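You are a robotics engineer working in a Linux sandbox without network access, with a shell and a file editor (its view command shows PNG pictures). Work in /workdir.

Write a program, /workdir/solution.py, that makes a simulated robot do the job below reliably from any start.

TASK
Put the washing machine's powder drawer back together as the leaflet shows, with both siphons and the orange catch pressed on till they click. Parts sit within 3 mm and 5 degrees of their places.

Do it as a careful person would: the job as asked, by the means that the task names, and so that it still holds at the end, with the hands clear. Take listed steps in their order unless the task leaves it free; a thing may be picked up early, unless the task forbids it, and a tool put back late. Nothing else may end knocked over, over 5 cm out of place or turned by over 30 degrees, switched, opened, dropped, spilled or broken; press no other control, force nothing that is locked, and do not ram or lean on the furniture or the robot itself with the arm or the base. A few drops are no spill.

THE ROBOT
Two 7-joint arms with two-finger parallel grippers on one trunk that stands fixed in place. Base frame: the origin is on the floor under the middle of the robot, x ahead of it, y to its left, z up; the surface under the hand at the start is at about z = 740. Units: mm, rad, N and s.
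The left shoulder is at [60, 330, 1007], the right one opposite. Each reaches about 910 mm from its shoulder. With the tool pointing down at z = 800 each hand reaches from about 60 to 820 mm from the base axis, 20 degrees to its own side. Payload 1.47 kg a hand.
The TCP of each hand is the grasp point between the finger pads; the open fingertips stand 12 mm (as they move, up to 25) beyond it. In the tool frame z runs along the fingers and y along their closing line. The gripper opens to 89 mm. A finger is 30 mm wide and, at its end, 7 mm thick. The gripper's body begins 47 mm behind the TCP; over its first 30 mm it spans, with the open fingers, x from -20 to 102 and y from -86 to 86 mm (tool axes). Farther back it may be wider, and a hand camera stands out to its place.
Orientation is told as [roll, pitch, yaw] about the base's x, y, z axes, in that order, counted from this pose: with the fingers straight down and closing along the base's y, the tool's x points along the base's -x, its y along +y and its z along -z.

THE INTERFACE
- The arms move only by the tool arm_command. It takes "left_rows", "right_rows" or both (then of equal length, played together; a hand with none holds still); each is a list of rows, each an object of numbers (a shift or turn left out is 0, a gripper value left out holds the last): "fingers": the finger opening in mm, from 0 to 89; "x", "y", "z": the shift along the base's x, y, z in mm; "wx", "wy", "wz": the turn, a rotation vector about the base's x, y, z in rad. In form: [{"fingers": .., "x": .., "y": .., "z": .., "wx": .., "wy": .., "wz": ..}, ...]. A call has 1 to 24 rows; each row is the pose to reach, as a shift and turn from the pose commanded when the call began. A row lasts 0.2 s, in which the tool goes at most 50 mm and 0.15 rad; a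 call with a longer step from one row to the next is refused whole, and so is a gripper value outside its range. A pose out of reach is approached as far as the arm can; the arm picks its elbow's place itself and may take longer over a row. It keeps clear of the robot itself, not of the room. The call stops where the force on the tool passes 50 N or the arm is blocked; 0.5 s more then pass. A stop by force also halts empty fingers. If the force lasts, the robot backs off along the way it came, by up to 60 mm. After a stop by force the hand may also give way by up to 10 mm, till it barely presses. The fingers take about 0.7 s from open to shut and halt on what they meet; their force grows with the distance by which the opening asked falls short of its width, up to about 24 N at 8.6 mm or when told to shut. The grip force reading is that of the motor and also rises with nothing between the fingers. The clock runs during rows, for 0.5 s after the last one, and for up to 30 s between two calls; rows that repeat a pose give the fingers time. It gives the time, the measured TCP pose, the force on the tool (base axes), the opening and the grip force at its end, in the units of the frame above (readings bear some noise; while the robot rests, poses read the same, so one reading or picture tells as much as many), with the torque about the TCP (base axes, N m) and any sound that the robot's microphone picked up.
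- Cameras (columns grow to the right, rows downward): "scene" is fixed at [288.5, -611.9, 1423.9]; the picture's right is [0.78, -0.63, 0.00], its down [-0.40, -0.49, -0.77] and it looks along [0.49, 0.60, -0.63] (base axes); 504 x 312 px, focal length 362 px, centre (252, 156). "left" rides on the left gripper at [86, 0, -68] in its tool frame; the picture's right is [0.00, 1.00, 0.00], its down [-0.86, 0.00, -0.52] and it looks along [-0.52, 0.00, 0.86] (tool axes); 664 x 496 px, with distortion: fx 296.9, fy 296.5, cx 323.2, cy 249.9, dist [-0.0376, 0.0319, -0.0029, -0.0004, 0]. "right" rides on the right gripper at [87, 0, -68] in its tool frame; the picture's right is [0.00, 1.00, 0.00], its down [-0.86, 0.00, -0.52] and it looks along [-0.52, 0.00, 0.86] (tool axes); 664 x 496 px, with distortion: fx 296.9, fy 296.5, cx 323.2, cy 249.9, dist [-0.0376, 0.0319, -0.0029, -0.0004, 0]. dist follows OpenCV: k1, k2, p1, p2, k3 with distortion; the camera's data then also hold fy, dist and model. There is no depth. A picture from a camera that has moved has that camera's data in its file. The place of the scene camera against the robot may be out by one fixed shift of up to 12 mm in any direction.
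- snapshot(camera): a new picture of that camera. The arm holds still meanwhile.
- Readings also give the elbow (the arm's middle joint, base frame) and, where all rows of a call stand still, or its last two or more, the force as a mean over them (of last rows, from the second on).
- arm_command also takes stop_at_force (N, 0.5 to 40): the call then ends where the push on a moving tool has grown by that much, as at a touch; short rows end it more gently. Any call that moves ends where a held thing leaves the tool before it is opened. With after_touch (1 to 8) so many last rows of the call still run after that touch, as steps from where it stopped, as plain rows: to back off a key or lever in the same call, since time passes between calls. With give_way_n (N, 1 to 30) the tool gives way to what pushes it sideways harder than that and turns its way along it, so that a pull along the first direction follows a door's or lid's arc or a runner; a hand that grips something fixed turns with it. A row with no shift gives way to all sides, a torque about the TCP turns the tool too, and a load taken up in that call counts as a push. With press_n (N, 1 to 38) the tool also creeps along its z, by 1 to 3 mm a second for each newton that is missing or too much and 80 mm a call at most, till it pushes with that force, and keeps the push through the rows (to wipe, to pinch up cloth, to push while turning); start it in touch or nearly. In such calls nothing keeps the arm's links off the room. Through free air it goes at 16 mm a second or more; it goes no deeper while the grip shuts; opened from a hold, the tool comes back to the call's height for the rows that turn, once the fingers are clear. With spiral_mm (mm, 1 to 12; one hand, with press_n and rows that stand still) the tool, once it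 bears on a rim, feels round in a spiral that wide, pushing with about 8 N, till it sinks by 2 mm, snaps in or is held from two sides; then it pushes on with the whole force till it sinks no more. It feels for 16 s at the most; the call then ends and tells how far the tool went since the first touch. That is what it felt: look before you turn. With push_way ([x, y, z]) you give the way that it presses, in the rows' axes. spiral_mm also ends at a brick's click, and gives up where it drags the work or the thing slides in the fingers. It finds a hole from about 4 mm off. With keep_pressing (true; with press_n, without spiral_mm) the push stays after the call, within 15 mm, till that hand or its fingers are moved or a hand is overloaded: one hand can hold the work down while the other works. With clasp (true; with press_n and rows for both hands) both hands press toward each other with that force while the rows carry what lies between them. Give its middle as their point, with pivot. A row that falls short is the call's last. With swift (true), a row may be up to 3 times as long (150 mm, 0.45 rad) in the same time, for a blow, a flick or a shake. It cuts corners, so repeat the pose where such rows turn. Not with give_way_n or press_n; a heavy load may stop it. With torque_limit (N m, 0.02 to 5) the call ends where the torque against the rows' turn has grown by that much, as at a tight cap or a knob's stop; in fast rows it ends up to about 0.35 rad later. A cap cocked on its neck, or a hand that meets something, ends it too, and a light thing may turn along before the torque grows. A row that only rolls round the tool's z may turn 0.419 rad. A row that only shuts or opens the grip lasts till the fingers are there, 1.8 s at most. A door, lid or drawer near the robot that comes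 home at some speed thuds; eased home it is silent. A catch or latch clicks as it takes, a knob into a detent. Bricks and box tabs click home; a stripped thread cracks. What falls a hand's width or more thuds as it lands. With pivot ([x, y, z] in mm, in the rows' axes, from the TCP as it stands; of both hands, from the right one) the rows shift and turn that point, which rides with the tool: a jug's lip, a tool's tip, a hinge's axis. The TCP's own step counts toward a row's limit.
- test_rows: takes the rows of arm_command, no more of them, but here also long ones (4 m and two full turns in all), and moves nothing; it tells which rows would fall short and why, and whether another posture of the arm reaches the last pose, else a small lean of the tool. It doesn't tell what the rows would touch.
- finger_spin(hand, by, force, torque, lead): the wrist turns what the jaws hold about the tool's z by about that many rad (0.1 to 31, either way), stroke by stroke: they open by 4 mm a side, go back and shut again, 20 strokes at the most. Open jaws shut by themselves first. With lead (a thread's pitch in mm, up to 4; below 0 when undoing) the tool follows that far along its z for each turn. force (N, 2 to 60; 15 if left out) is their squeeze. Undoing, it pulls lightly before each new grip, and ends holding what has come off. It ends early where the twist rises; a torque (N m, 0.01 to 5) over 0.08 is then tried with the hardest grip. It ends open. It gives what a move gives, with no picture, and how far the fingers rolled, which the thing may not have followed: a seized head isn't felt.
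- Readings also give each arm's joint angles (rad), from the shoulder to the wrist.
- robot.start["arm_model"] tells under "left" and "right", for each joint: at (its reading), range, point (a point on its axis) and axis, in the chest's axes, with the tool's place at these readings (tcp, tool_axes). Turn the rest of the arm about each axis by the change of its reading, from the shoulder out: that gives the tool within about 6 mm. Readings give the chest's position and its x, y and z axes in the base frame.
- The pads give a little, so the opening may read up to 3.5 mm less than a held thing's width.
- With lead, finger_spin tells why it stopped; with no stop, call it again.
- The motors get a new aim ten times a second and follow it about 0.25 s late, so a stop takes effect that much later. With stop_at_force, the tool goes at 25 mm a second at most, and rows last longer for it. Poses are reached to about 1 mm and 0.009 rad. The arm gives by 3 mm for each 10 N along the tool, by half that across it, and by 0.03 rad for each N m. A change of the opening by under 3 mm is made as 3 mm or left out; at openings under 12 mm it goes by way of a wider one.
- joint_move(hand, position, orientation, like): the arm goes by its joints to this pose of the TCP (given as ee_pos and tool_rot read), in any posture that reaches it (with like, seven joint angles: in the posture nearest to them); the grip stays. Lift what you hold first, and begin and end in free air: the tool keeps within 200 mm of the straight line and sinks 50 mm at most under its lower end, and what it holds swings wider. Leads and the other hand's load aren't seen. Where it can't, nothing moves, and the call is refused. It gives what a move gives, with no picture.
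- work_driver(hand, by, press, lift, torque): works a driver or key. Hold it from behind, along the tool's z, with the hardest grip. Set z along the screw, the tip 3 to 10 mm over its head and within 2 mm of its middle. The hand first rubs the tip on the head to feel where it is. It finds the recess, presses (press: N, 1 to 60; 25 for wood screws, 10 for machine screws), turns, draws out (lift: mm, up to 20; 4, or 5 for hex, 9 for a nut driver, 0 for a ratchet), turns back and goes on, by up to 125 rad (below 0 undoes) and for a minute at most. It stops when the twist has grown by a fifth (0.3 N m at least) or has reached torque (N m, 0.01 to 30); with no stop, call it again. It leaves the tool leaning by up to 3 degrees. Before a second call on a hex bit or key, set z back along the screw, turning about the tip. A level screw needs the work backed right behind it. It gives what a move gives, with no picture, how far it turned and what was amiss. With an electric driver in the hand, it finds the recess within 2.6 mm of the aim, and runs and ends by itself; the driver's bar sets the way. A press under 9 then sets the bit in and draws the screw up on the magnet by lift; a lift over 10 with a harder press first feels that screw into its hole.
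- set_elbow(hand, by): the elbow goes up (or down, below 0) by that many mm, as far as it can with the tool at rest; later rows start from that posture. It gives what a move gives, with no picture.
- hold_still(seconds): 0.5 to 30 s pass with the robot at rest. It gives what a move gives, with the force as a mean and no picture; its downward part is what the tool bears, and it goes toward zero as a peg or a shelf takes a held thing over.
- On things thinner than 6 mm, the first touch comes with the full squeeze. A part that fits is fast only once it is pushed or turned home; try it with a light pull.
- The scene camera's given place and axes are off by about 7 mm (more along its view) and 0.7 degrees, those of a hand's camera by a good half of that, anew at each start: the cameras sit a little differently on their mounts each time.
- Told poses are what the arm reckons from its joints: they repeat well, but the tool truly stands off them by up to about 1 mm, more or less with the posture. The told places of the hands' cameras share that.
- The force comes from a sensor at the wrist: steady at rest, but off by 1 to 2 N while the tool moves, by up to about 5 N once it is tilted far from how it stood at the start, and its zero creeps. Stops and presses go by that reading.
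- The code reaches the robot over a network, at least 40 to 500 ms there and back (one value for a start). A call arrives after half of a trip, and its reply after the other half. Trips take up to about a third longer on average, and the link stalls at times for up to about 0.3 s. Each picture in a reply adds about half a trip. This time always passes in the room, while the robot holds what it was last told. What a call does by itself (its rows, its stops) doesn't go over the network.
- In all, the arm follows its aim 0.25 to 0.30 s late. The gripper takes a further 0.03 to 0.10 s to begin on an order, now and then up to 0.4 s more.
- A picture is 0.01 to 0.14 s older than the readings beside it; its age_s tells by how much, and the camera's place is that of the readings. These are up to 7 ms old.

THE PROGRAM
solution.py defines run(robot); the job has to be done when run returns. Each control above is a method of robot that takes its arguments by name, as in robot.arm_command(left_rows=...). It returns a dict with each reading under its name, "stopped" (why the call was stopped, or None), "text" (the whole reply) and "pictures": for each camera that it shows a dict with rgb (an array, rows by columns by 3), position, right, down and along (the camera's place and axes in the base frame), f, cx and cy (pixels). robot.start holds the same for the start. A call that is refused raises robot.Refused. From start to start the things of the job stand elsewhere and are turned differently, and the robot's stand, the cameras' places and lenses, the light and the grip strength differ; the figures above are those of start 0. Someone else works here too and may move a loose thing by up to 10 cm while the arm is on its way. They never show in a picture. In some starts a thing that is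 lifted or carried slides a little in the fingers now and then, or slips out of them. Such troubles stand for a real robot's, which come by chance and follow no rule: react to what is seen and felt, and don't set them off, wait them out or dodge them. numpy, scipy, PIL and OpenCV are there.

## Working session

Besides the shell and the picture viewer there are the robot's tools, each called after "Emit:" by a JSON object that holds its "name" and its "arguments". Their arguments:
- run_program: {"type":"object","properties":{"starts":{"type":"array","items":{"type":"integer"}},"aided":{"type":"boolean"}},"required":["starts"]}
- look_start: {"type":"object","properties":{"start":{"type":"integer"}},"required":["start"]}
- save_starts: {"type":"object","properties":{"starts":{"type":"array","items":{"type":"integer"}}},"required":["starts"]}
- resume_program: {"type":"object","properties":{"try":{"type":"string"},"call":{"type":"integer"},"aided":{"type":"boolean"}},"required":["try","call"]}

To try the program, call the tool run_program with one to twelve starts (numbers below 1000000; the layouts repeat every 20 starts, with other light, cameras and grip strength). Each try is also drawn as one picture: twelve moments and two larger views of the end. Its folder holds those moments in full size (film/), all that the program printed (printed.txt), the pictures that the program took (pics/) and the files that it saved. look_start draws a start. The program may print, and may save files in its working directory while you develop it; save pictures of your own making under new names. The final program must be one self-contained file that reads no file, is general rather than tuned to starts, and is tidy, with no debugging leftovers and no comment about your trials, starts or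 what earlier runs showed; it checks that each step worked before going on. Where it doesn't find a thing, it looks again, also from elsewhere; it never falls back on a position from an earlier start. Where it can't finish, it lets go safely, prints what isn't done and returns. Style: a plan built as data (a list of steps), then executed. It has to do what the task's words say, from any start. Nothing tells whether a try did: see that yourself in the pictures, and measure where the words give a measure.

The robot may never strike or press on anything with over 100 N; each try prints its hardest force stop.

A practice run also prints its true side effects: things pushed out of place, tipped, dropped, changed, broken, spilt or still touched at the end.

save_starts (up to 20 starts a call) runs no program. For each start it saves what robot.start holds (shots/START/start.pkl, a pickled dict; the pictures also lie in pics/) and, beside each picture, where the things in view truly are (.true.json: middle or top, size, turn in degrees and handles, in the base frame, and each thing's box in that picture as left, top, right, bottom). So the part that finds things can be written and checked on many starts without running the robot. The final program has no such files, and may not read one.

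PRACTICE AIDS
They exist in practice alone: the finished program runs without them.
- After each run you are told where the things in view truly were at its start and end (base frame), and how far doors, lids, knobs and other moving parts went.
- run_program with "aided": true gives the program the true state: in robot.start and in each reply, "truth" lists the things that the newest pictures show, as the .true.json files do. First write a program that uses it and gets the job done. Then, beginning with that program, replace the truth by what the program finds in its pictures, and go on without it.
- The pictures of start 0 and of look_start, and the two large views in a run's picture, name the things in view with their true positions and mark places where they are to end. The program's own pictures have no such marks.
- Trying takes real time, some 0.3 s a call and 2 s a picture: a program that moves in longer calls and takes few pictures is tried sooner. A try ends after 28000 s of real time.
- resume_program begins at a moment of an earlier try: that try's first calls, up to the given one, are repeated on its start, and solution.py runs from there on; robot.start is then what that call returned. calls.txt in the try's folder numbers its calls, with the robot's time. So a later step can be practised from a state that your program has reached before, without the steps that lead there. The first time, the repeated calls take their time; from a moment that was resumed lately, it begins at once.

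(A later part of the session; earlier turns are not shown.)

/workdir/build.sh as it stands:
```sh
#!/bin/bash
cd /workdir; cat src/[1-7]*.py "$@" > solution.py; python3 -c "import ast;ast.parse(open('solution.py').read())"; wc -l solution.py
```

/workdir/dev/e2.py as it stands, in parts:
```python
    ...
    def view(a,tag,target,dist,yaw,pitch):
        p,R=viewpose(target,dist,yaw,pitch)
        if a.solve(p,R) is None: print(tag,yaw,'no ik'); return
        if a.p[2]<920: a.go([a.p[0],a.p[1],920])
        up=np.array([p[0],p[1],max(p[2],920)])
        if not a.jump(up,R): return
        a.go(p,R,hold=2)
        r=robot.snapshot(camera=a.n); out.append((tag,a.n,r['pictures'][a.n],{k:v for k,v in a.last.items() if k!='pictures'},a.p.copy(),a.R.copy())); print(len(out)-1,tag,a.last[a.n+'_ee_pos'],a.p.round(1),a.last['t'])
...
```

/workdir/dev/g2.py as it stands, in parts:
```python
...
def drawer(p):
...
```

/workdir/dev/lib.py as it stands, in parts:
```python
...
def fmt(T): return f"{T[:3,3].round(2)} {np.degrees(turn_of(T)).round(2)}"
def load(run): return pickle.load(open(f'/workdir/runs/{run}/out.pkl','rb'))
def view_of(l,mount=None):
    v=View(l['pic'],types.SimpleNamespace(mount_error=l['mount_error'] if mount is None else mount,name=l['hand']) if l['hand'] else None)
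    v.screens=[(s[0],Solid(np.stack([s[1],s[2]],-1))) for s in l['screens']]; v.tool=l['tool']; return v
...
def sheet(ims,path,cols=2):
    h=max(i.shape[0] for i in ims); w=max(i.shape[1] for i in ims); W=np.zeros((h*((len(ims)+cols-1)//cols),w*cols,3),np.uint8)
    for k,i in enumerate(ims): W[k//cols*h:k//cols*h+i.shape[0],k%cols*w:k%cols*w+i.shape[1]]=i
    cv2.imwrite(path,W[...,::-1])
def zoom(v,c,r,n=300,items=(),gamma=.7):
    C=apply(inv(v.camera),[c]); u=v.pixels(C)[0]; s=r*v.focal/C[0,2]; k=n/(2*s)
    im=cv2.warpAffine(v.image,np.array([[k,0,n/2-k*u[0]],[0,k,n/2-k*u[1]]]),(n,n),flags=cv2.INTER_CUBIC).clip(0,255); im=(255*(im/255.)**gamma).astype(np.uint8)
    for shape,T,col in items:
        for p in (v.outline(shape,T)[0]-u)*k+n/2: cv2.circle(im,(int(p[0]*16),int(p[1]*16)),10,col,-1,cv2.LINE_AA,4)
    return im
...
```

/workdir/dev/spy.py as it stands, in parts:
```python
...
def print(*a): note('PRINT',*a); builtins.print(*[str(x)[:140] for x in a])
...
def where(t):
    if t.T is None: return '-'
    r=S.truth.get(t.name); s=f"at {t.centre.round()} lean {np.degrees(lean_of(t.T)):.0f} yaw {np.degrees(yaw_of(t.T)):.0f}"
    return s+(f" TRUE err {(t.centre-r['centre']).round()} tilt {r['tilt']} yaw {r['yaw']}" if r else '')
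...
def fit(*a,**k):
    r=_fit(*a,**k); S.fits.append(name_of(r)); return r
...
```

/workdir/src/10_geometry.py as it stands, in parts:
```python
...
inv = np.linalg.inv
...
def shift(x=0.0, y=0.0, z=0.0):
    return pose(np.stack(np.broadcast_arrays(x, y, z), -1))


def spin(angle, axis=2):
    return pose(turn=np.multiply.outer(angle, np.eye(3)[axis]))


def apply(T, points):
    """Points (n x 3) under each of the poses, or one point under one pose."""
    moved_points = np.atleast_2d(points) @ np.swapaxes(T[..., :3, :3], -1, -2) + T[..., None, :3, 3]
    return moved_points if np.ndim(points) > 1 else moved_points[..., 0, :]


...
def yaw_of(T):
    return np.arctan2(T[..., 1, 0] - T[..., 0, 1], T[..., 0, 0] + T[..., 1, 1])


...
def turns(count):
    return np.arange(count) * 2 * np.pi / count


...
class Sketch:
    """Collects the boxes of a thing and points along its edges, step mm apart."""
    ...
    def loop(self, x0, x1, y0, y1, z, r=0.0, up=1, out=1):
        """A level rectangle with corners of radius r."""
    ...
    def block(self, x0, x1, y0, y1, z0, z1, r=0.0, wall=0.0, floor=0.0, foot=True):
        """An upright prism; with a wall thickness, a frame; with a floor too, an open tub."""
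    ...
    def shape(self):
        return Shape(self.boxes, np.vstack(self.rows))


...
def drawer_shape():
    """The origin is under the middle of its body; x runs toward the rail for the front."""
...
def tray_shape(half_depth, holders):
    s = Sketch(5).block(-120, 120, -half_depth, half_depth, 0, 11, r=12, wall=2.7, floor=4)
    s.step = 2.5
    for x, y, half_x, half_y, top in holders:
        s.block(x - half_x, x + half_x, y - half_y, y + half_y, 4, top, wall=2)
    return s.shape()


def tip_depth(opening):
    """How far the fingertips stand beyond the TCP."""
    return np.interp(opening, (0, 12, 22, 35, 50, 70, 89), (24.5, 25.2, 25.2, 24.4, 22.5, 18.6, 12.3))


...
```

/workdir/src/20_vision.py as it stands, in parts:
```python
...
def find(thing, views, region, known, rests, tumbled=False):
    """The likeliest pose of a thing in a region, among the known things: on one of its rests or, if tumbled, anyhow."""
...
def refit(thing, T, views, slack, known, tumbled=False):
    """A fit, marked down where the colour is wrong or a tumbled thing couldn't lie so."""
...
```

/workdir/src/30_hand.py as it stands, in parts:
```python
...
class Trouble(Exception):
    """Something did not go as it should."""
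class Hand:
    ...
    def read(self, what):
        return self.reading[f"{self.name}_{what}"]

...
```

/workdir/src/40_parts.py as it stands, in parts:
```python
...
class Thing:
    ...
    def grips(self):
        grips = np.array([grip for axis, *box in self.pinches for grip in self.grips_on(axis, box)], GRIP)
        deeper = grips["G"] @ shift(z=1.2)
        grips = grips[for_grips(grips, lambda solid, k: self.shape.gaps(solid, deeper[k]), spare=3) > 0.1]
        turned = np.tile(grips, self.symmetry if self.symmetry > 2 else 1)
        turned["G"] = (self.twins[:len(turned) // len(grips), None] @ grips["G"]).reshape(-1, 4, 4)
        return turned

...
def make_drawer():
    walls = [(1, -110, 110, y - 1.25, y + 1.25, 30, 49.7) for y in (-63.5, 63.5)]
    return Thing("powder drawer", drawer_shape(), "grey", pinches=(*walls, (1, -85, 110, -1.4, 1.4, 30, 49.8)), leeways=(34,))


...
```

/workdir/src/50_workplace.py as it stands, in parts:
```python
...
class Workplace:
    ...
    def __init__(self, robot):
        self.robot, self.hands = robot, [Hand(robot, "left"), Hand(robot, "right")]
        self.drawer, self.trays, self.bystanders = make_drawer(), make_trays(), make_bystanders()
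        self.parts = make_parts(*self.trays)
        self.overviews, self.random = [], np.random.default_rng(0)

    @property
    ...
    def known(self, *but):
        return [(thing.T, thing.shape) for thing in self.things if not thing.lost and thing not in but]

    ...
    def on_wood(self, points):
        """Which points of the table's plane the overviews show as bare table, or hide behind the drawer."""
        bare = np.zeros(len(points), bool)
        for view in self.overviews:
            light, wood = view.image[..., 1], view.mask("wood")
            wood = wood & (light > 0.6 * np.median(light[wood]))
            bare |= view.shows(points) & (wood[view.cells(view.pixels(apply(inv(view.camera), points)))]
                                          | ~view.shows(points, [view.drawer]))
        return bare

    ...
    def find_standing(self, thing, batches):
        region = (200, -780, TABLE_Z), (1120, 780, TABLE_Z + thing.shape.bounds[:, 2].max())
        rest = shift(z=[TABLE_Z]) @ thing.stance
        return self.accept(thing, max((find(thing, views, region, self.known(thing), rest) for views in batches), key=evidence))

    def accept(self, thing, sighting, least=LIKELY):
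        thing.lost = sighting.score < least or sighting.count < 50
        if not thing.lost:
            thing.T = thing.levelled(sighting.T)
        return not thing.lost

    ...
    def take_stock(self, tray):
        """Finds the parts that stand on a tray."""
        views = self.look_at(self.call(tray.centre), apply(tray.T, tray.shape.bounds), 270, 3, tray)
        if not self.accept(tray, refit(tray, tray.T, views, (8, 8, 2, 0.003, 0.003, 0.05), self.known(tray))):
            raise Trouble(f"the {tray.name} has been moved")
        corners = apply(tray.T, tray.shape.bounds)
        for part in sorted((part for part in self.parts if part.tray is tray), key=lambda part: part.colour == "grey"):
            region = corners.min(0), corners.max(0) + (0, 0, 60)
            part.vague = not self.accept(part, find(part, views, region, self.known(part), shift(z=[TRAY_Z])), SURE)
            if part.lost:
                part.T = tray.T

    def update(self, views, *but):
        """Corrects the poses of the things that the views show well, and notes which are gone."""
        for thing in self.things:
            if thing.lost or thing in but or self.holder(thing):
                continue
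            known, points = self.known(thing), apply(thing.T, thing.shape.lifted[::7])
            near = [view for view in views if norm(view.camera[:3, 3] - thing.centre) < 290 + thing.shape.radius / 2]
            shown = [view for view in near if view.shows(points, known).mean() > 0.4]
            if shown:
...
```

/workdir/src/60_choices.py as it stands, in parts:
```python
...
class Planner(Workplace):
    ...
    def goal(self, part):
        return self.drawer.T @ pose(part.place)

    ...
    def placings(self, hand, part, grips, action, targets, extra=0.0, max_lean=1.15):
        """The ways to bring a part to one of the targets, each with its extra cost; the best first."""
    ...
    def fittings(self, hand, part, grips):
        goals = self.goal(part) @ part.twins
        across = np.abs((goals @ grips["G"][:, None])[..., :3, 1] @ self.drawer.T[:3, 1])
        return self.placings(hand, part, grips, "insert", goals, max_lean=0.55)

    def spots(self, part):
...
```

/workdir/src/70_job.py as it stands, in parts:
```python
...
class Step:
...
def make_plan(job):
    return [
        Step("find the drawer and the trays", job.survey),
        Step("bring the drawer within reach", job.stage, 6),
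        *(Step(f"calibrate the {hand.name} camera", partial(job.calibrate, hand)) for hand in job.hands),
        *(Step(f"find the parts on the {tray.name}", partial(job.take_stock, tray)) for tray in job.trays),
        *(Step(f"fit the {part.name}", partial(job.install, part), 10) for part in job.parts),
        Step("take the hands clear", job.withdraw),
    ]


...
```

View /tmp/a.png

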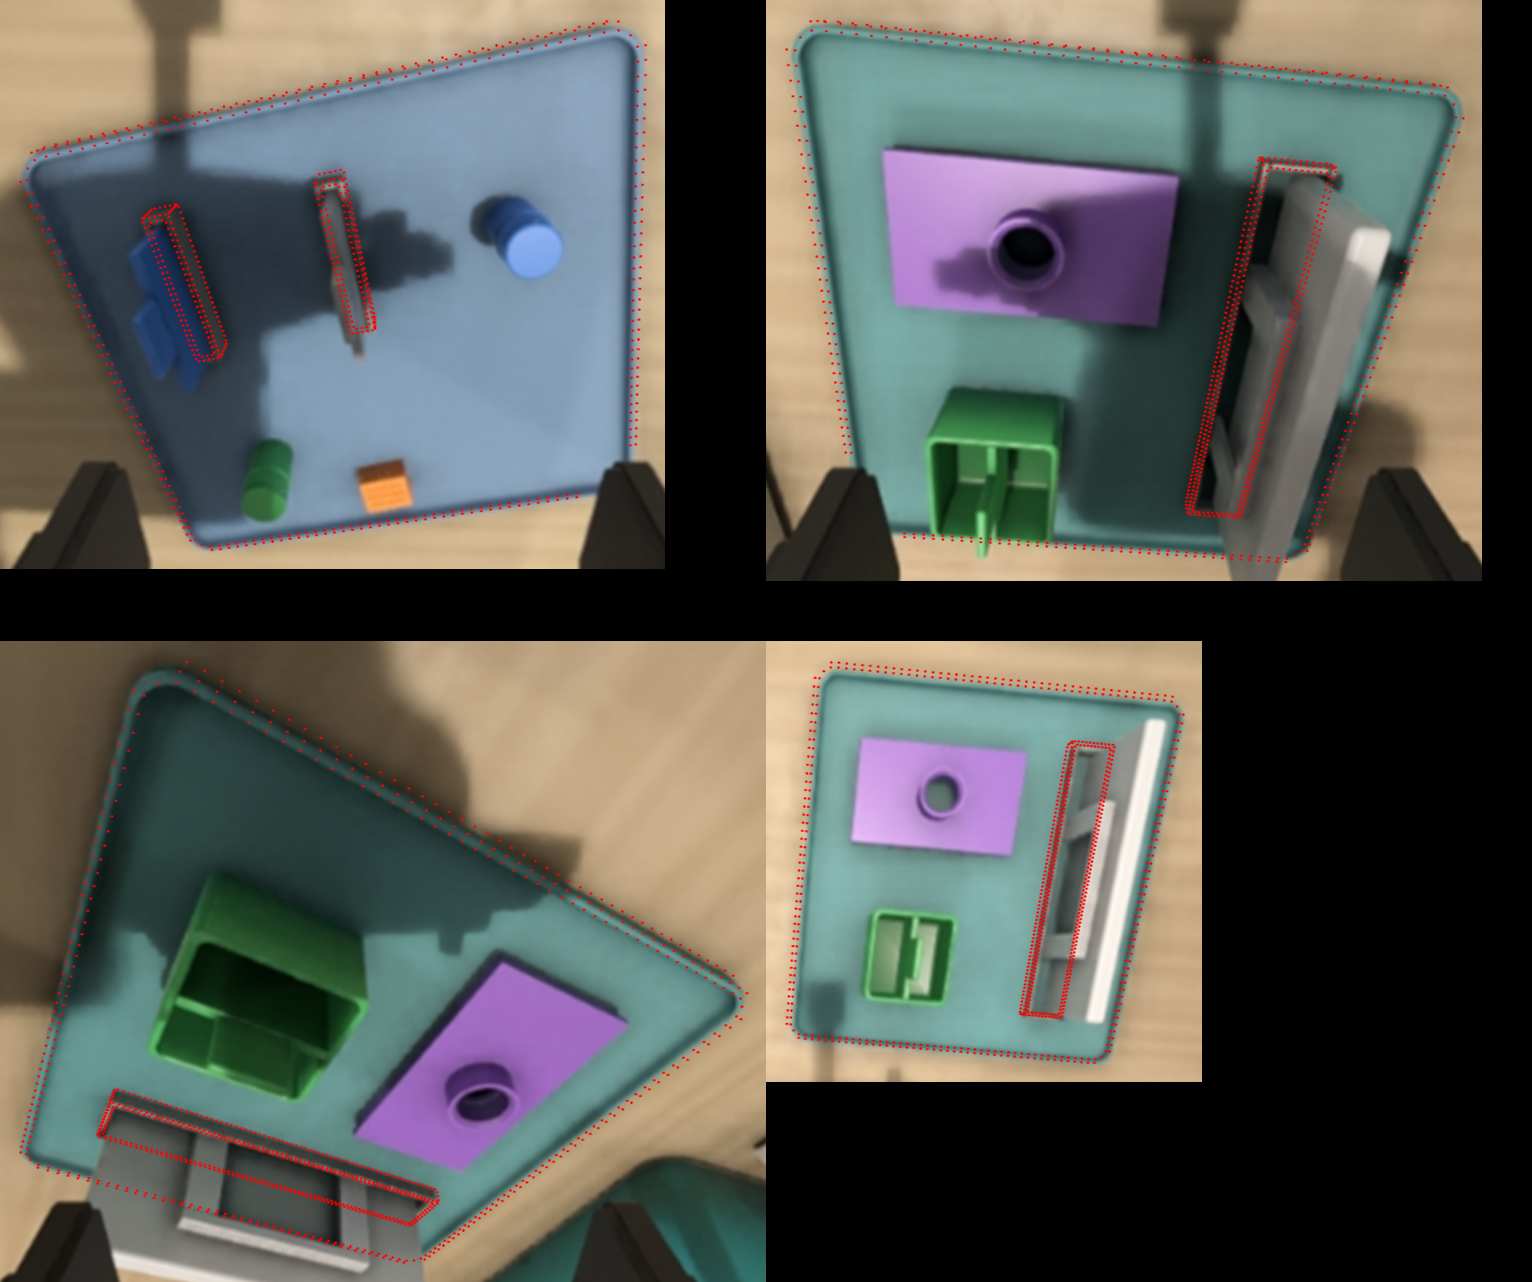

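```bash
cd /workdir && cat dev/pfit.py; cat > dev/t6.py <<'E'
from lib import *
L=load('014_start27')
TB=shift(609,273,740)@spin(np.radians(-79)); TT=shift(594,-335,740)@spin(np.radians(-95))
ims=[]
for i,T,c in ((36,TB,(115,-105,5)),(37,TB,(115,105,5)),(38,TB,(-115,105,5)),(46,TT,(-115,-115,5)),(47,TT,(-115,115,5)),(48,TT,(115,115,5)),(47,TT,(-115,-115,5)),(48,TT,(-115,-115,5))):
    v=view_of(L[i]); ims.append(zoom(v,apply(T,c),30,380))
sheet(ims,'/tmp/a.png',4)
E
cd dev && python t6.py
```

```text
exec(open('/workdir/dev/lib.py').read())
import glob,os
def pfit(build,th,groups,its=(2,1.5,1.2,1,.8,.8),sig=1.5):
    names=list(th); x=np.array([th[n] for n in names],float); x0=x.copy(); Ts=[g[0] for g in groups]; strain=[np.zeros(6) for g in groups]
    for reach in its:
        S=build(**dict(zip(names,x))); dP=[]
        for k in range(len(x)):
            y=x.copy(); y[k]+=1e-4; S2=build(**dict(zip(names,y))); assert S2.points.shape==S.points.shape,names[k]; dP.append((S2.points-S.points)/1e-4)
        dP=np.array(dP); H=np.eye(len(x))/sig**2; b=-(x-x0)/sig**2; keep=[]; sc=[]
        for gi,(_,views,slack,screens) in enumerate(groups):
            T=Ts[gi]; A=[];B=[];O=[];W=[]
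            for v in views:
                uv,n,gain,C=v.outline(S,T,screens)
                if len(uv)<10: continue
                M=inv(v.camera)@T; P=apply(inv(M),C); 
                from scipy.spatial import cKDTree
                idx=cKDTree(S.points).query(P)[1]; g=gain@M[:3,:3]
                e=Edges(S,T,[v],T,6,screens); merit=np.minimum(e.sharpness,25)*np.exp(-.5*(e.offsets/reach)**2); nn=np.arange(e.count),merit.argmax(1)
                o,w=e.offsets[nn],e.weights[nn]*(merit[nn]>.3)
                A.append(e.by_shape);B.append(np.einsum('kij,ij->ik',dP[:,idx],g));O.append(o);W.append(w/(1+(o/(.45*reach))**2)); sc.append(np.mean(np.sqrt(w)*np.exp(-.5*(o/.6)**2)))
            if not A: keep.append(None); continue
            A,B,O,W=np.vstack(A),np.vstack(B),np.concatenate(O),np.concatenate(W); sp=np.diag(np.array(slack,float)**-2)
            Haa=inv(A.T@(A*W[:,None])+sp); Hab=A.T@(B*W[:,None]); ba=A.T@(W*O)-sp@strain[gi]
            H+=B.T@(B*W[:,None])-Hab.T@Haa@Hab; b+=B.T@(W*O)-Hab.T@Haa@ba; keep.append((Haa,Hab,ba))
        dx=np.linalg.solve(H,b); x+=dx
        for gi,k in enumerate(keep):
            if k: st=k[0]@(k[2]-k[1]@dx); Ts[gi]=moved(Ts[gi],Ts[gi],st); strain[gi]+=st
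    print(round(np.mean(sc),3),len(groups),' '.join(f'{n}={v:.2f}({e:.2f})' for n,v,e in zip(names,x,np.sqrt(np.diag(inv(H))))),'mean strain',np.mean(strain,0))
    return dict(zip(names,x))
```

View /tmp/a.png

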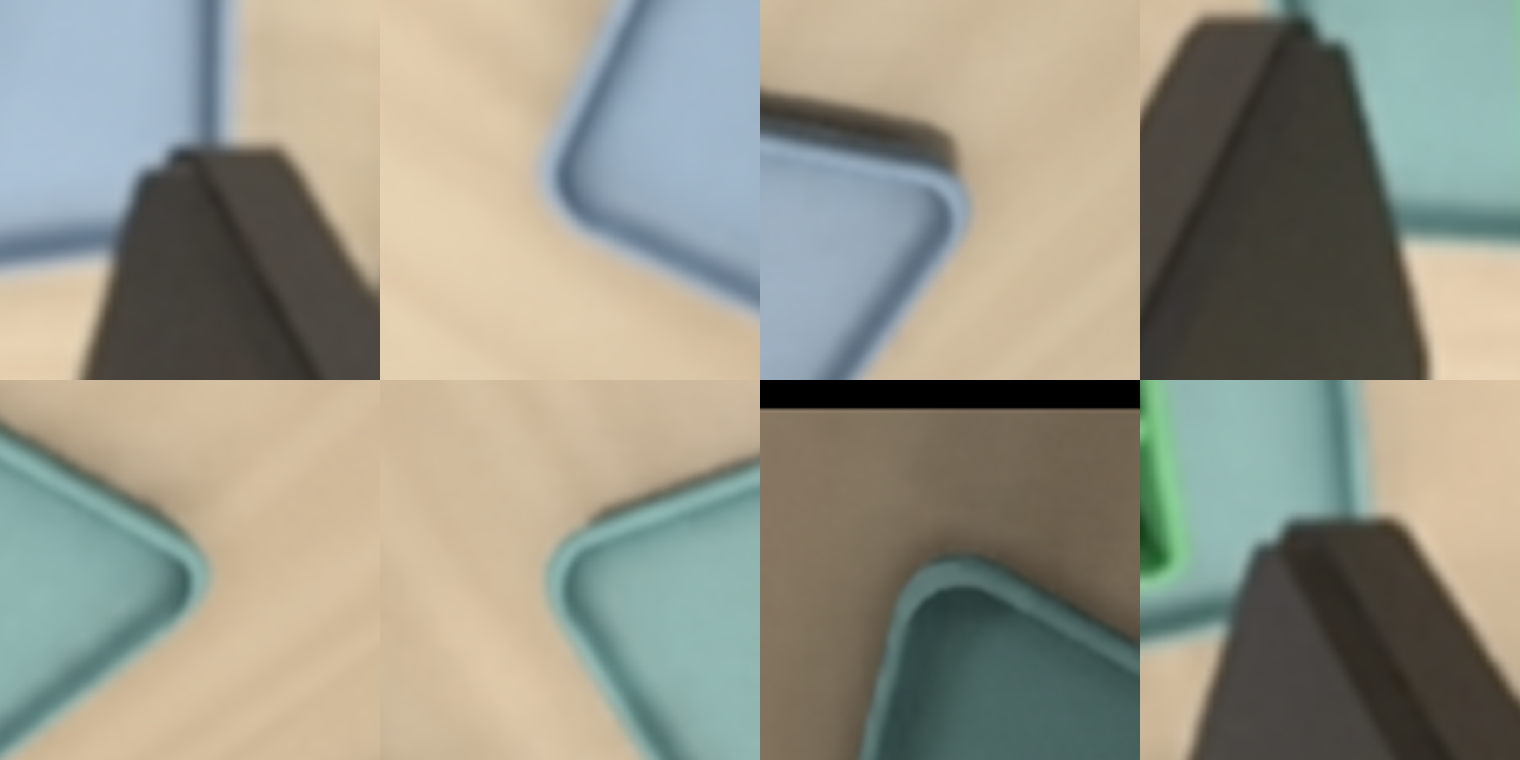

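```bash
cd /workdir && cat > dev/t7.py <<'E'
from lib import *
L=load('014_start27')
TB=shift(609,273,740)@spin(np.radians(-79)); TT=shift(594,-335,740)@spin(np.radians(-95))
def rim(hx,hy,top,wall,r=12,foot=True,inner=False):
    s=Sketch(5).block(-hx,hx,-hy,hy,0,top,r=r,wall=wall,floor=4,foot=foot)
    if inner: s.loop(-hx+wall+.01,hx-wall-.01,-hy+wall+.01,hy-wall-.01,4.35,r-wall,out=1)
    return s.shape()
for T,idx,hy0 in ((TB,(29,30,31,36,37,38),110),(TT,(39,40,41,46,47,48,57,58,59),120)):
    V=[view_of(L[i]) for i in idx]
    res=[]
    for d,top,wall in product((-2,-1,-.5,0),(6,7,8,9,10,11,12),(2.5,3,3.5)):
        S=rim(120+d,hy0+d,top,wall,foot=False)
        r=fit(S,T,V,(1,1,.1,.001,.001,.01),search=False)
        res.append((round(r.score,3),d,top,wall,fmt(inv(T)@r.T)))
    for r in sorted(res)[::-1][:8]: print(r)
E
cd dev && python t7.py
```

```text
(0.668, 0, 10, 2.5, '[-0.24 -1.3   0.04] [-0.04  0.04 -0.12]')
(0.665, 0, 11, 2.5, '[-0.36 -1.38 -0.45] [-0.06 -0.02 -0.17]')
(0.575, 0, 12, 2.5, '[-0.57 -1.29 -0.81] [-0.03 -0.   -0.18]')
(0.572, 0, 11, 3, '[-0.23 -1.25 -0.19] [-0.06 -0.04 -0.06]')
(0.569, -0.5, 12, 2.5, '[-0.19 -1.35 -0.6 ] [-0.09 -0.03 -0.03]')
(0.556, -1, 10, 3, '[-1.2   0.08  0.21] [-0.04  0.02 -0.12]')
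(0.549, -0.5, 9, 2.5, '[ 0.3   0.33 -0.03] [-0.09 -0.16 -0.19]')
(0.549, -1, 10, 2.5, '[ 0.75 -0.14 -0.  ] [-0.05  0.03 -0.18]')
(0.647, 0, 9, 2.5, '[ 0.7  -0.69  0.12] [-0.03 -0.08  0.12]')
(0.642, 0, 10, 2.5, '[ 0.68 -0.63 -0.45] [-0.08 -0.15  0.13]')
(0.614, 0, 8, 2.5, '[ 0.69 -0.77  0.57] [ 0.03 -0.01  0.12]')
(0.607, 0, 11, 2.5, '[ 0.67 -0.58 -1.04] [-0.13 -0.2   0.14]')
(0.561, 0, 10, 3, '[ 0.66 -0.57 -0.16] [-0.1  -0.12  0.08]')
(0.558, -0.5, 10, 2.5, '[ 0.6  -1.01 -0.03] [ 0.01 -0.18  0.13]')
(0.552, -0.5, 11, 2.5, '[ 0.66 -0.97 -0.65] [-0.03 -0.2   0.13]')
(0.547, 0, 11, 3, '[ 0.67 -0.53 -0.69] [-0.16 -0.17  0.1 ]')
```

```bash
cd /workdir && python - <<'E'
import re
def sub(f,a,b):
    s=open(f).read(); assert s.count(a)==1,(f,a,s.count(a)); open(f,'w').write(s.replace(a,b))
sub('src/10_geometry.py','''    s = Sketch(5).block(-120, 120, -half_depth, half_depth, 0, 11, r=12, wall=2.7, floor=4)
    s.step = 2.5
''','''    s = Sketch(4).block(-120, 120, -half_depth, half_depth, 0, 10, r=12, wall=2.5, floor=4, foot=False)
    s.step = 6
''')
sub('src/40_parts.py','''    walls = [(1, -110, 110, y - 1.25, y + 1.25, 30, 49.7) for y in (-63.5, 63.5)]
    return Thing("powder drawer", drawer_shape(), "grey", pinches=(*walls, (1, -85, 110, -1.4, 1.4, 30, 49.8)), leeways=(34,))
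''','''    bare_walls = ((-85, -63.5), (15, -63.5), (85, -63.5), (90, 0), (90, 63.5), (-93, 63.5))
    pinches = [(1, x - 1, x + 1, y - 1.25, y + 1.25, 40, 49.7) for x, y in bare_walls]
    return Thing("powder drawer", drawer_shape(), "grey", pinches=pinches, leeways=(34,))
''')
sub('src/50_workplace.py','''        self.overviews, self.random = [], np.random.default_rng(0)
''','''        self.overviews, self.drawer_then, self.random = [], None, np.random.default_rng(0)
''')
sub('src/50_workplace.py','[view.drawer]))','[self.drawer_then]))')
sub('src/50_workplace.py','''        for view in self.overviews:
            view.drawer = self.drawer.T, self.drawer.shape.hull
''','''        self.drawer_then = self.drawer.T, self.drawer.shape.hull
''')
sub('src/50_workplace.py','''        return self.accept(thing, max((find(thing, views, region, self.known(thing), rest) for views in batches), key=evidence))
''','''        sighting = max((find(thing, views, region, self.known(thing), rest) for views in batches), key=evidence)
        sighting.T = shift(*sighting.T[:2, 3]) @ spin(yaw_of(sighting.T)) @ rest[0]
        return self.accept(thing, sighting, 0.42)
''')
sub('src/50_workplace.py','''        if not self.accept(tray, refit(tray, tray.T, views, (8, 8, 2, 0.003, 0.003, 0.05), self.known(tray))):
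            raise Trouble(f"the {tray.name} has been moved")
        corners = apply(tray.T, tray.shape.bounds)
''','''        self.square_up(tray, views)
        corners = apply(tray.T, tray.shape.bounds)
''')
sub('src/50_workplace.py','''            if part.lost:
                part.T = tray.T

''','''            if part.lost:
                part.T = tray.T
        self.square_up(tray, views)

    def square_up(self, tray, views):
        """Tells which way round a tray lies, by what shows of its holders."""
        sightings = (refit(tray, T, views, (8, 8, 0.5, 0.002, 0.002, 0.04), self.known(tray)) for T in tray.T @ spin(turns(4)))
        if not self.accept(tray, max(sightings, key=evidence), 0.38):
            raise Trouble(f"the {tray.name} has been moved")

''')
sub('src/70_job.py','Step("find the drawer and the trays", job.survey)','Step("find the drawer and the trays", job.catch_up)')
sub('src/60_choices.py','''        goals = self.goal(part) @ part.twins
        across = np.abs((goals @ grips["G"][:, None])[..., :3, 1] @ self.drawer.T[:3, 1])
        return self.placings(hand, part, grips, "insert", goals, max_lean=0.55)
''','''        return self.placings(hand, part, grips, "insert", self.goal(part) @ part.twins, max_lean=0.55)
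''')
sub('dev/spy.py',"r=S.truth.get(t.name);","r=S.truth.get({'blue tray':'blue parts tray','teal tray':'teal parts tray','tub':'small washing tub','leaflet':'drawer leaflet'}.get(t.name,t.name));")
E
./build.sh dev/spy.py; cd dev; python -c "
from lib import *
d=make_drawer(); print(len(d.grips)); g=d.grips; print(sorted(set(tuple(apply(G,(0,0,tip_depth(2.5))).round()) for G in g['G'] if G[2,2]<-.99)))"
```

```text
1792 solution.py
944
[(np.float64(-93.0), np.float64(64.0), np.float64(33.0)), (np.float64(-93.0), np.float64(64.0), np.float64(37.0)), (np.float64(-93.0), np.float64(64.0), np.float64(40.0)), (np.float64(-93.0), np.float64(64.0), np.float64(43.0)), (np.float64(-93.0), np.float64(64.0), np.float64(45.0)), (np.float64(-93.0), np.float64(64.0), np.float64(46.0)), (np.float64(-85.0), np.float64(-64.0), np.float64(33.0)), (np.float64(-85.0), np.float64(-64.0), np.float64(37.0)), (np.float64(-85.0), np.float64(-64.0), np.float64(40.0)), (np.float64(-85.0), np.float64(-64.0), np.float64(43.0)), (np.float64(-85.0), np.float64(-64.0), np.float64(45.0)), (np.float64(-85.0), np.float64(-64.0), np.float64(46.0)), (np.float64(15.0), np.float64(-64.0), np.float64(33.0)), (np.float64(15.0), np.float64(-64.0), np.float64(37.0)), (np.float64(15.0), np.float64(-64.0), np.float64(40.0)), (np.float64(15.0), np.float64(-64.0), np.float64(43.0)), (np.float64(15.0), np.float64(-64.0), np.float64(45.0)), (np.float64(15.0), np.float64(-64.0), np.float64(46.0)), (np.float64(85.0), np.float64(-64.0), np.float64(33.0)), (np.float64(85.0), np.float64(-64.0), np.float64(37.0)), (np.float64(85.0), np.float64(-64.0), np.float64(40.0)), (np.float64(85.0), np.float64(-64.0), np.float64(43.0)), (np.float64(85.0), np.float64(-64.0), np.float64(45.0)), (np.float64(85.0), np.float64(-64.0), np.float64(46.0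)), (np.float64(90.0), np.float64(0.0), np.float64(33.0)), (np.float64(90.0), np.float64(0.0), np.float64(37.0)), (np.float64(90.0), np.float64(0.0), np.float64(40.0)), (np.float64(90.0), np.float64(0.0), np.float64(43.0)), (np.float64(90.0), np.float64(0.0), np.float64(45.0)), (np.float64(90.0), np.float64(0.0), np.float64(46.0)), (np.float64(90.0), np.float64(64.0), np.float64(33.0)), (np.float64(90.0), np.float64(64.0), np.float64(37.0)), (np.float64(90.0), np.float64(64.0), np.float64(40.0)), (np.float64(90.0), np.float64(64.0), np.float64(43.0)), (np.float64(90.0), np.float64(64.0), np.float64(45.0)), (np.float64(90.0), np.float64(64.0), np.float64(46.0))]
```

Emit:
{"name": "run_program", "arguments": {"starts": [27], "aided": true}}

```text
start 27: the program ran to its end; ended at 1683 s after 652 calls; force stops 0; side effects: none; picture: runs/015_start27/film.png
truly, at the start (base frame, mm): powder drawer middle [557.0, -30.0, 769.0], turned 146.0 degrees; liquid gate middle [639.0, 351.0, 775.0], turned -79.0 degrees; lane divider middle [653.0, 282.0, 775.0], turned -79.0 degrees; dosing insert middle [543.0, -286.0, 776.0], turned -95.0 degrees; softener lid middle [646.0, -304.0, 756.0], turned -95.0 degrees; drawer front middle [588.0, -400.0, 780.0], turned -95.0 degrees; softener siphon middle [666.0, 213.0, 763.0], turned -79.0 degrees; bleach siphon middle [543.0, 322.0, 763.0], turned -79.0 degrees; release catch middle [528.0, 264.0, 751.0], turned -166.0 degrees; teal parts tray middle [594.0, -335.0, 746.0], turned -95.0 degrees; blue parts tray middle [609.0, 273.0, 749.0], turned -79.0 degrees
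truly, at the end (base frame, mm): powder drawer middle [500.0, -27.0, 769.0], turned -90.0 degrees; liquid gate middle [468.0, 7.0, 775.0], turned -90.0 degrees; lane divider middle [531.0, -18.0, 775.0], turned -90.0 degrees; dosing insert middle [543.0, -286.0, 776.0], turned -95.0 degrees; softener lid middle [646.0, -304.0, 756.0], turned -95.0 degrees; drawer front middle [588.0, -400.0, 780.0], turned -95.0 degrees; softener siphon middle [531.0, -63.0, 768.0], turned -61.0 degrees; bleach siphon middle [543.0, 322.0, 763.0], turned -79.0 degrees; release catch middle [528.0, 264.0, 751.0], turned -166.0 degrees; teal parts tray middle [594.0, -335.0, 746.0], turned -95.0 degrees; blue parts tray middle [609.0, 273.0, 749.0], turned -79.0 degrees
Trying to fit the softener siphon: the softener siphon is not to be seen
Trying to fit the softener siphon: the softener siphon is not to be seen
Trying to fit the softener siphon: the softener siphon is not to be seen
Trying to fit the softener siphon: the right hand stopped: out of reach
Trying to fit the softener siphon: the right hand stopped: out of reach
Trying to fit the softener siphon: the right hand stopped: out of reach
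Trying to fit the softener siphon: the right hand stopped: out of reach
Trying to fit the softener siphon: the right hand stopped: out of reach
Trying to fit the softener siphon: the right hand stopped: out of reach
Trying to fit the softener siphon: the right hand stopped: out of reach
Not done: fit the softener siphon; fit the bleach siphon; fit the dosing insert; fit the softener lid; fit the release catch; fit the drawer front; ta
```

```bash
cd /workdir && cut -c1-170 runs/015_start27/log.txt | head -130; tail -12 runs/015_start27/log.txt | cut -c1-200
```

```text
survey() call 0 t 0 cpu 0
  REJECT leaflet 0.36/167 -
  accept leaflet 0.94/55 at [230. 200. 872.] lean 27 yaw -90 TRUE err [-673.  288.   -1.] tilt 0 yaw -88.0
  accept tub 0.75/398 at [ 911. -488.  785.] lean 0 yaw 88
  accept powder drawer 0.76/2060 at [555. -33. 769.] lean 0 yaw 146 TRUE err [-2. -3. -0.] tilt 0 yaw 146.0
  accept blue tray 0.57/1148 at [605. 271. 749.] lean 0 yaw -79 TRUE err [-4. -2.  0.] tilt 0 yaw -79.0
  accept teal tray 0.45/1213 at [ 592. -341.  746.] lean 0 yaw -95 TRUE err [-2. -6.  0.] tilt 0 yaw -95.0
stage() call 12 t 14 cpu 14
  berth [500.  -24.9 740. ] [  0.   0. -90.]
  take(right, powder drawer, grip(w2/36 tip[-93.  64.  33.] z[ 0.  0. -1.] c34)) call 13 t 30 cpu 14
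calibrate(left) call 21 t 49 cpu 14
  accept powder drawer 0.65/5349 at [497. -26. 768.] lean 0 yaw -90 TRUE err [-1. -0. -1.] tilt 0 yaw -90.0
  mount [-1.  -1.3 -4.7] [-0.2 -0.3  0. ] drawer [496.9 -22.  739.1] [ -0.    0.  -90.1]
calibrate(right) call 34 t 81 cpu 16
  accept powder drawer 0.70/5296 at [498. -26. 767.] lean 0 yaw -90 TRUE err [-0. -0. -2.] tilt 0 yaw -90.0
  mount [-3.7 -1.5 -0.9] [-0.1  0.2 -0.2] drawer [497.6 -22.3 738.4] [ -0.  -0. -90.]
take_stock(blue tray) call 47 t 112 cpu 17
  accept blue tray 0.64/1723 at [608. 273. 749.] lean 0 yaw -79 TRUE err [-1.  0. -0.] tilt 0 yaw -79.0
  accept liquid gate 0.77/567 at [638. 351. 774.] lean 0 yaw 101 TRUE err [-1.  0. -1.] tilt 0 yaw -79.0
  accept softener siphon 0.68/351 at [665. 214. 762.] lean 0 yaw 28 TRUE err [-1.  1. -1.] tilt 0 yaw -79.0
  accept bleach siphon 0.72/351 at [542. 321. 762.] lean 0 yaw -67 TRUE err [-1. -1. -1.] tilt 0 yaw -79.0
  accept release catch 0.86/321 at [527. 263. 750.] lean 0 yaw 14 TRUE err [-1. -1. -1.] tilt 0 yaw -166.0
  accept lane divider 0.74/608 at [652. 282. 774.] lean 0 yaw 101 TRUE err [-1.  0. -1.] tilt 0 yaw -79.0
  accept blue tray 0.68/1573 at [608. 273. 749.] lean 0 yaw -79 TRUE err [-1.  0. -0.] tilt 0 yaw -79.0
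take_stock(teal tray) call 55 t 133 cpu 24
  accept teal tray 0.44/1877 at [ 593. -335.  745.] lean 0 yaw -5 TRUE err [-1. -0. -1.] tilt 0 yaw -95.0
  accept dosing insert 0.71/1110 at [ 542. -286.  774.] lean 0 yaw -95 TRUE err [-1. -0. -2.] tilt 0 yaw -95.0
  accept softener lid 0.64/1132 at [ 646. -305.  754.] lean 0 yaw -95 TRUE err [-0. -1. -2.] tilt 0 yaw -95.0
  accept drawer front 0.65/1222 at [ 588. -400.  778.] lean 0 yaw -95 TRUE err [-0. -0. -2.] tilt 0 yaw -95.0
  accept teal tray 0.72/1489 at [ 593. -335.  745.] lean 0 yaw -95 TRUE err [-1. -0. -1.] tilt 0 yaw -95.0
install(lane divider) call 63 t 160 cpu 31
  locate(lane divider) call 63 t 160 cpu 31
    examine(lane divider) call 63 t 160 cpu 31
      accept blue tray 0.64/856 at [608. 273. 749.] lean 0 yaw -79 TRUE err [-1. -0. -0.] tilt 0 yaw -79.0
      accept liquid gate 0.75/361 at [638. 351. 774.] lean 0 yaw 101 TRUE err [-1. -0. -1.] tilt 0 yaw -79.0
      accept softener siphon 0.73/236 at [666. 213. 762.] lean 0 yaw 29 TRUE err [-0.  0. -1.] tilt 0 yaw -79.0
      accept bleach siphon 0.64/225 at [542. 321. 762.] lean 0 yaw -68 TRUE err [-1. -1. -1.] tilt 0 yaw -79.0
      accept release catch 0.72/214 at [527. 263. 750.] lean 0 yaw 15 TRUE err [-1. -1. -1.] tilt 0 yaw -166.0
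      accept lane divider 0.72/379 at [652. 282. 774.] lean 0 yaw 101 TRUE err [-1.  0. -1.] tilt 0 yaw -79.0
  pick_up(lane divider) call 68 t 178 cpu 32
    take(left, lane divider, grip(w4/20 tip[ 0.  0. 27.] z[ 0. -0. -1.] c16)) call 68 t 178 cpu 32
  deliver(left, lane divider) call 73 t 190 cpu 32
    insert(left, lane divider, <insert 21 grip(w4/20 tip[ 0.  0. 27.] z[ 0. -0. -1.] c16) at [529. -17. 742.]>) call 73 t 190 cpu 32
      gauge(left) call 75 t 198 cpu 33
        drawer by right 0.73/1127 [ 0.  -0.2 -0.2] [-0.2 -0.2 -0.1]
        drawer by left 0.70/767 [-0.1 -0.4  1.1] [-0.1 -0.2  0.1]
        regauge True ['0.84/245', '0.85/245'] [ 0.6 -0.1 -1.2] [-0.  0. -0.]
      drawer by left 0.70/746 [ 0.1 -0.1  0. ] [-0.1 -0.1 -0. ]
      lower True [-0.   1.4  0.5] [  0.2  -1.  179.7]
  locate(lane divider) call 88 t 216 cpu 33
    examine(lane divider) call 88 t 216 cpu 33
      accept powder drawer 0.68/1800 at [498. -27. 767.] lean 0 yaw -90 TRUE err [ 0. -1. -2.] tilt 0 yaw -90.0
      accept lane divider 0.70/327 at [530. -18. 773.] lean 0 yaw -90 TRUE err [ 0. -1. -2.] tilt 0 yaw -90.0
  in_place True [0.4 0.4 0.1] [-0. -0.  0.]
install(liquid gate) call 95 t 229 cpu 34
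  locate(liquid gate) call 95 t 229 cpu 34
    examine(liquid gate) call 95 t 229 cpu 34
      accept blue tray 0.69/1036 at [608. 273. 749.] lean 0 yaw -79 TRUE err [-1. -0. -0.] tilt 0 yaw -79.0
      accept softener siphon 0.78/199 at [666. 213. 762.] lean 0 yaw 29 TRUE err [-0. -0. -1.] tilt 0 yaw -79.0
      accept bleach siphon 0.74/232 at [542. 321. 762.] lean 0 yaw -68 TRUE err [-1. -1. -1.] tilt 0 yaw -79.0
      accept release catch 0.89/107 at [527. 263. 750.] lean 0 yaw 14 TRUE err [-1. -1. -1.] tilt 0 yaw -166.0
      accept liquid gate 0.74/409 at [638. 351. 774.] lean 0 yaw 101 TRUE err [-1. -0. -1.] tilt 0 yaw -79.0
  pick_up(liquid gate) call 100 t 241 cpu 35
    take(left, liquid gate, grip(w4/20 tip[ 0.  0. 48.] z[ 0. -0. -1.] c20)) call 100 t 241 cpu 36
  deliver(left, liquid gate) call 105 t 254 cpu 36
    insert(left, liquid gate, <insert 27 grip(w4/20 tip[ 0.  0. 48.] z[ 0. -0. -1.] c20) at [466.   8. 742.]>) call 105 t 254 cpu 36
      gauge(left) call 107 t 263 cpu 36
        drawer by right 0.75/1064 [-0.7  0.3 -0.7] [ 0.  -0.2 -0.1]
        drawer by left 0.68/1026 [ 0.4 -1.   1.8] [-0.1  0.  -0. ]
        regauge True ['0.81/270', '0.82/275'] [ 0.1 -0.1 -0.8] [0. 0. 0.]
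      drawer by left 0.69/993 [0.2 0.4 0.3] [-0.1 -0.  -0. ]
      lower True [0.  1.2 0.1] [   0.2    0.5 -179.8]
  locate(liquid gate) call 120 t 281 cpu 37
    examine(liquid gate) call 120 t 281 cpu 37
      accept powder drawer 0.60/1946 at [498. -27. 772.] lean 0 yaw -90 TRUE err [-0. -1.  3.] tilt 0 yaw -90.0
      accept liquid gate 0.71/338 at [466.   8. 774.] lean 0 yaw -90 TRUE err [-1. -0. -1.] tilt 0 yaw -90.0
  in_place True [0.2 0.4 0.3] [-0.  -0.   0.3]
install(softener siphon) call 126 t 294 cpu 37
  locate(softener siphon) call 126 t 294 cpu 37
    examine(softener siphon) call 126 t 294 cpu 37
      accept blue tray 0.74/876 at [608. 273. 749.] lean 0 yaw -79 TRUE err [-1.  0. -0.] tilt 0 yaw -79.0
      accept bleach siphon 0.76/211 at [542. 321. 762.] lean 0 yaw -68 TRUE err [-1. -1. -1.] tilt 0 yaw -79.0
      accept release catch 0.84/104 at [526. 263. 750.] lean 0 yaw 15 TRUE err [-2. -1. -1.] tilt 0 yaw -166.0
      accept softener siphon 0.74/233 at [665. 213. 762.] lean 0 yaw 29 TRUE err [-1.  0. -1.] tilt 0 yaw -79.0
  pick_up(softener siphon) call 131 t 304 cpu 38
    take(left, softener siphon, grip(w21/29 tip[ 0. -0. 21.] z[-0.  0. -1.] c20)) call 131 t 304 cpu 39
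  deliver(left, softener siphon) call 136 t 317 cpu 39
    insert(left, softener siphon, <insert 27 grip(w21/29 tip[ 0. -0. 21.] z[-0.  0. -1.] c20) at [529. -62. 747.]>) call 136 t 317 cpu 39
      gauge(left) call 138 t 324 cpu 39
        drawer by right 0.67/1207 [ 0.3  0.4 -0.8] [ 0.1 -0.1 -0.1]
        drawer by left 0.64/993 [-0.2 -0.5  0.8] [-0.1 -0.1 -0. ]
        regauge True ['0.73/101', '0.82/100'] [-1.5 -0.1  0.4] [-0.   3.1  0. ]
      drawer by left 0.66/873 [-0.2  0.2  0.2] [-0.1 -0.1  0. ]
      lower True [0.8 1.2 0.7] [ -0.   -0.3 135. ]
  locate(softener siphon) call 151 t 341 cpu 40
    examine(softener siphon) call 151 t 341 cpu 40
      accept powder drawer 0.64/2166 at [499. -28. 771.] lean 0 yaw -90 TRUE err [-1. -1.  2.] tilt 0 yaw -90.0
      REJECT softener siphon 0.21/188 at [529. -62. 766.] lean 0 yaw -90 TRUE err [-2.  1. -2.] tilt 0 yaw -61.0
    accept powder drawer 0.68/3971 at [499. -28. 771.] lean 0 yaw -90 TRUE err [-1. -1.  2.] tilt 0 yaw -90.0
    accept dosing insert 0.67/207 at [ 543. -286.  775.] lean 0 yaw -94 TRUE err [ 0. -0. -1.] tilt 0 yaw -95.0
    REJECT softener siphon 0.31/370 at [529. -62. 766.] lean 0 yaw -90 TRUE err [-2.  1. -2.] tilt 0 yaw -61.0
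    accept powder drawer 0.65/3972 at [499. -28. 771.] lean 0 yaw -90 TRUE err [-1. -1.  2.] tilt 0 yaw -90.0
    accept dosing insert 0.67/201 at [ 543. -285.  775.] lean 0 yaw -94 TRUE err [ 0.  1. -1.] tilt 0 yaw -95.0
    REJECT softener siphon 0.28/379 at [529. -62. 766.] lean 0 yaw -90 TRUE err [-2.  1. -2.] tilt 0 yaw -61.0
    accept powder drawer 0.64/3648 at [499. -28. 771.] lean 0 yaw -90 TRUE err [-1. -1.  2.] tilt 0 yaw -90.0
    REJECT softener siphon 0.24/385 at [529. -62. 766.] lean 0 yaw -90 TRUE err [-2.  1. -2.] tilt 0 yaw -61.0
    accept powder drawer 0.64/3658 at [499. -28. 771.] lean 0 yaw -90 TRUE err [-1. -1.  2.] tilt 0 yaw -90.0
    REJECT softener siphon 0.35/372 at [529. -62. 766.] lean 0 yaw -90 TRUE err [-2.  1. -2.] tilt 0 yaw -61.0
    accept powder drawer 0.75/1020 at [498. -28. 770.] lean 0 yaw -90 TRUE err [-2. -1.  1.] tilt 0 yaw -90.0
    accept teal tray 0.79/762 at [ 594. -335.  745.] lean 0 yaw -95 TRUE err [-0. -0. -1.] tilt 0 yaw -95.0
    accept dosing insert 0.75/649 at [ 542. -286.  775.] lean 0 yaw -95 TRUE err [-1. -0. -1.] tilt 0 yaw -95.0
    accept softener lid 0.73/745 at [ 646. -305.  755.] lean 0 yaw -95 TRUE err [ 0. -1. -1.] tilt 0 yaw -95.0
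    REJECT softener siphon 0.23/371 at [529. -62. 766.] lean 0 yaw -90 TRUE err [-2.  1. -2.] tilt 0 yaw -61.0
    accept powder drawer 0.72/1586 at [499. -27. 770.] lean 0 yaw -90 TRUE err [-1. -0.  1.] tilt 0 yaw -90.0
    accept teal tray 0.76/305 at [ 593. -338.  744.] lean 0 yaw -95 TRUE err [-1. -3. -2.] tilt 0 yaw -95.0
    accept dosing insert 0.75/768 at [ 543. -286.  774.] lean 0 yaw -95 TRUE err [-0.  0. -2.] tilt 0 yaw -95.0
    accept softener siphon 0.46/240 at [542. -60. 780.] lean 51 yaw 163 TRUE err [11.  3. 12.] tilt 0 yaw -61.0
    examine(softener siphon) call 199 t 469 cpu 67
      accept powder drawer 0.65/3083 at [499. -28. 771.] lean 0 yaw -90 TRUE err [-1. -1.  2.] tilt 0 yaw -90.0
      REJECT softener siphon 0.23/414 at [542. -60. 780.] lean 51 yaw 163 TRUE err [11.  3. 12.] tilt 0 yaw -61.0
    accept powder drawer 0.67/501 at [499. -29. 770.] lean 0 yaw -90 TRUE err [-1. -2.  1.] tilt 0 yaw -90.0
    REJECT softener siphon 0.09/325 at [542. -60. 780.] lean 51 yaw 163 TRUE err [11.  3. 12.] tilt 0 yaw -61.0
    accept blue tray 0.67/1612 at [607. 273. 748.] lean 0 yaw -79 TRUE err [-2.  0. -1.] tilt 0 yaw -79.0
    accept bleach siphon 0.72/120 at [542. 322. 762.] lean 0 yaw -69 TRUE err [-1. -0. -1.] tilt 0 yaw -79.0
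    accept release catch 0.75/214 at [527. 263. 750.] lean 0 yaw 14 TRUE err [-1. -1. -1.] tilt 0 yaw -166.0
    accept softener siphon 0.56/77 at [459.  21. 779.] lean 29 yaw 63 TRUE err [-72.  84.  11.] tilt 0 yaw -61.0
    examine(softener siphon) call 221 t 532 cpu 79
      REJECT softener siphon 0.11/289 at [459.  21. 779.] lean 29 yaw 63 TRUE err [-72.  84.  11.] tilt 0 yaw -61.0
    accept teal tray 0.76/281 at [ 594. -337.  745.] lean 0 yaw -95 TRUE err [-0. -2. -1.] tilt 0 yaw -95.0
    accept softener lid 0.70/619 at [ 646. -305.  754.] lean 0 yaw -95 TRUE err [ 0. -1. -2.] tilt 0 yaw -95.0
PRINT Trying to fit the softener siphon: the right hand stopped: out of reach
install(softener siphon) call 636 t 1640 cpu 316
  locate(softener siphon) call 636 t 1640 cpu 316
    accept powder drawer 0.68/3892 at [499. -28. 771.] lean 0 yaw -90 TRUE err [-1. -1.  2.] tilt 0 yaw -90.0
    REJECT softener siphon 0.28/383 at [532. -70. 787.] lean 87 yaw 50 TRUE err [ 1. -7. 19.] tilt 0 yaw -61.0
    accept powder drawer 0.68/3892 at [499. -28. 771.] lean 0 yaw -90 TRUE err [-1. -1.  2.] tilt 0 yaw -90.0
    REJECT softener siphon 0.29/369 at [532. -70. 787.] lean 87 yaw 50 TRUE err [ 1. -7. 19.] tilt 0 yaw -61.0
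    !! 651 right hand out of reach, approached as far as the arm can: row 4 (row 4: joint 1 at its end (1 is at the shoulder); short by 4.0 mm and 0.0 rad)
PRINT Trying to fit the softener siphon: the right hand stopped: out of reach
withdraw() call 651 t 1679 cpu 324
PRINT Not done: fit the softener siphon; fit the bleach siphon; fit the dosing insert; fit the softener lid; fit the release catch; fit the drawer front; take the hands clear
END call 652 t 1683.0 cpu 324.346872306 pics 254
```

```bash
cd /workdir && ls runs/015_start27/ ; sed -n '1,3p;640,652p' runs/015_start27/calls.txt | cut -c1-200; grep -n '!!' runs/015_start27/log.txt | cut -c1-200 | head -20; python -c "
import pickle
s=pickle.load(open('shots/7/start.pkl','rb')); print(s['arm_model']['left']['range'], s['arm_model']['right']['range'])"
```

```text
calls.txt
film
film.png
log.txt
out.pkl
pics
printed.txt
solution.py
1 0.9 s arm_command
2 2.1 s arm_command
3 6.4 s joint_move
640 1648.3 s snapshot
641 1652.1 s arm_command
642 1655.7 s arm_command
643 1655.8 s snapshot
644 1661.3 s arm_command
645 1661.4 s snapshot
646 1665.2 s arm_command
647 1668.8 s arm_command
648 1668.8 s snapshot
649 1673.9 s arm_command
650 1673.9 s snapshot
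651 1679.4 s arm_command
652 1683.0 s arm_command
273:    !! 508 right hand out of reach, approached as far as the arm can: row 20 (row 20: joint 1 at its end (1 is at the shoulder); short by 3.0 mm and 0.07 rad)
306:    !! 576 right hand out of reach, approached as far as the arm can: row 2 (row 2: joint 1 at its end (1 is at the shoulder); short by 4.0 mm and 0.105 rad)
314:    !! 591 right hand out of reach, approached as far as the arm can: row 5 (row 5: joint 1 at its end (1 is at the shoulder); short by 6.0 mm and 0.017 rad)
322:    !! 606 right hand out of reach, approached as far as the arm can: row 4 (row 4: joint 1 at its end (1 is at the shoulder); short by 4.0 mm and 0.0 rad)
330:    !! 621 right hand out of reach, approached as far as the arm can: row 4 (row 4: joint 1 at its end (1 is at the shoulder); short by 4.0 mm and 0.0 rad)
338:    !! 636 right hand out of reach, approached as far as the arm can: row 4 (row 4: joint 1 at its end (1 is at the shoulder); short by 4.0 mm and 0.0 rad)
346:    !! 651 right hand out of reach, approached as far as the arm can: row 4 (row 4: joint 1 at its end (1 is at the shoulder); short by 4.0 mm and 0.0 rad)
[[-3.05433, 3.05433], [-2.02458, 2.05949], [-3.05433, 3.05433], [-0.05236, 3.15905], [-3.05433, 3.05433], [-1.65806, 3.10669], [-3.05433, 3.05433]] [[-3.05433, 3.05433], [-2.02458, 2.05949], [-3.05433, 3.05433], [-0.05236, 3.15905], [-3.05433, 3.05433], [-1.65806, 3.10669], [-3.05433, 3.05433]]
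```

```bash
cd /workdir && python - <<'E'
import cv2,glob,numpy as np
f=sorted(glob.glob('runs/015_start27/pics/*scene*.png')); print(f[:5])
ims=[cv2.imread(x) for x in f[:2]]
cv2.imwrite('/tmp/a.png',np.hstack(ims))
E
```

```text
['runs/015_start27/pics/000_scene.png', 'runs/015_start27/pics/013_scene.png', 'runs/015_start27/pics/014_scene.png']
```

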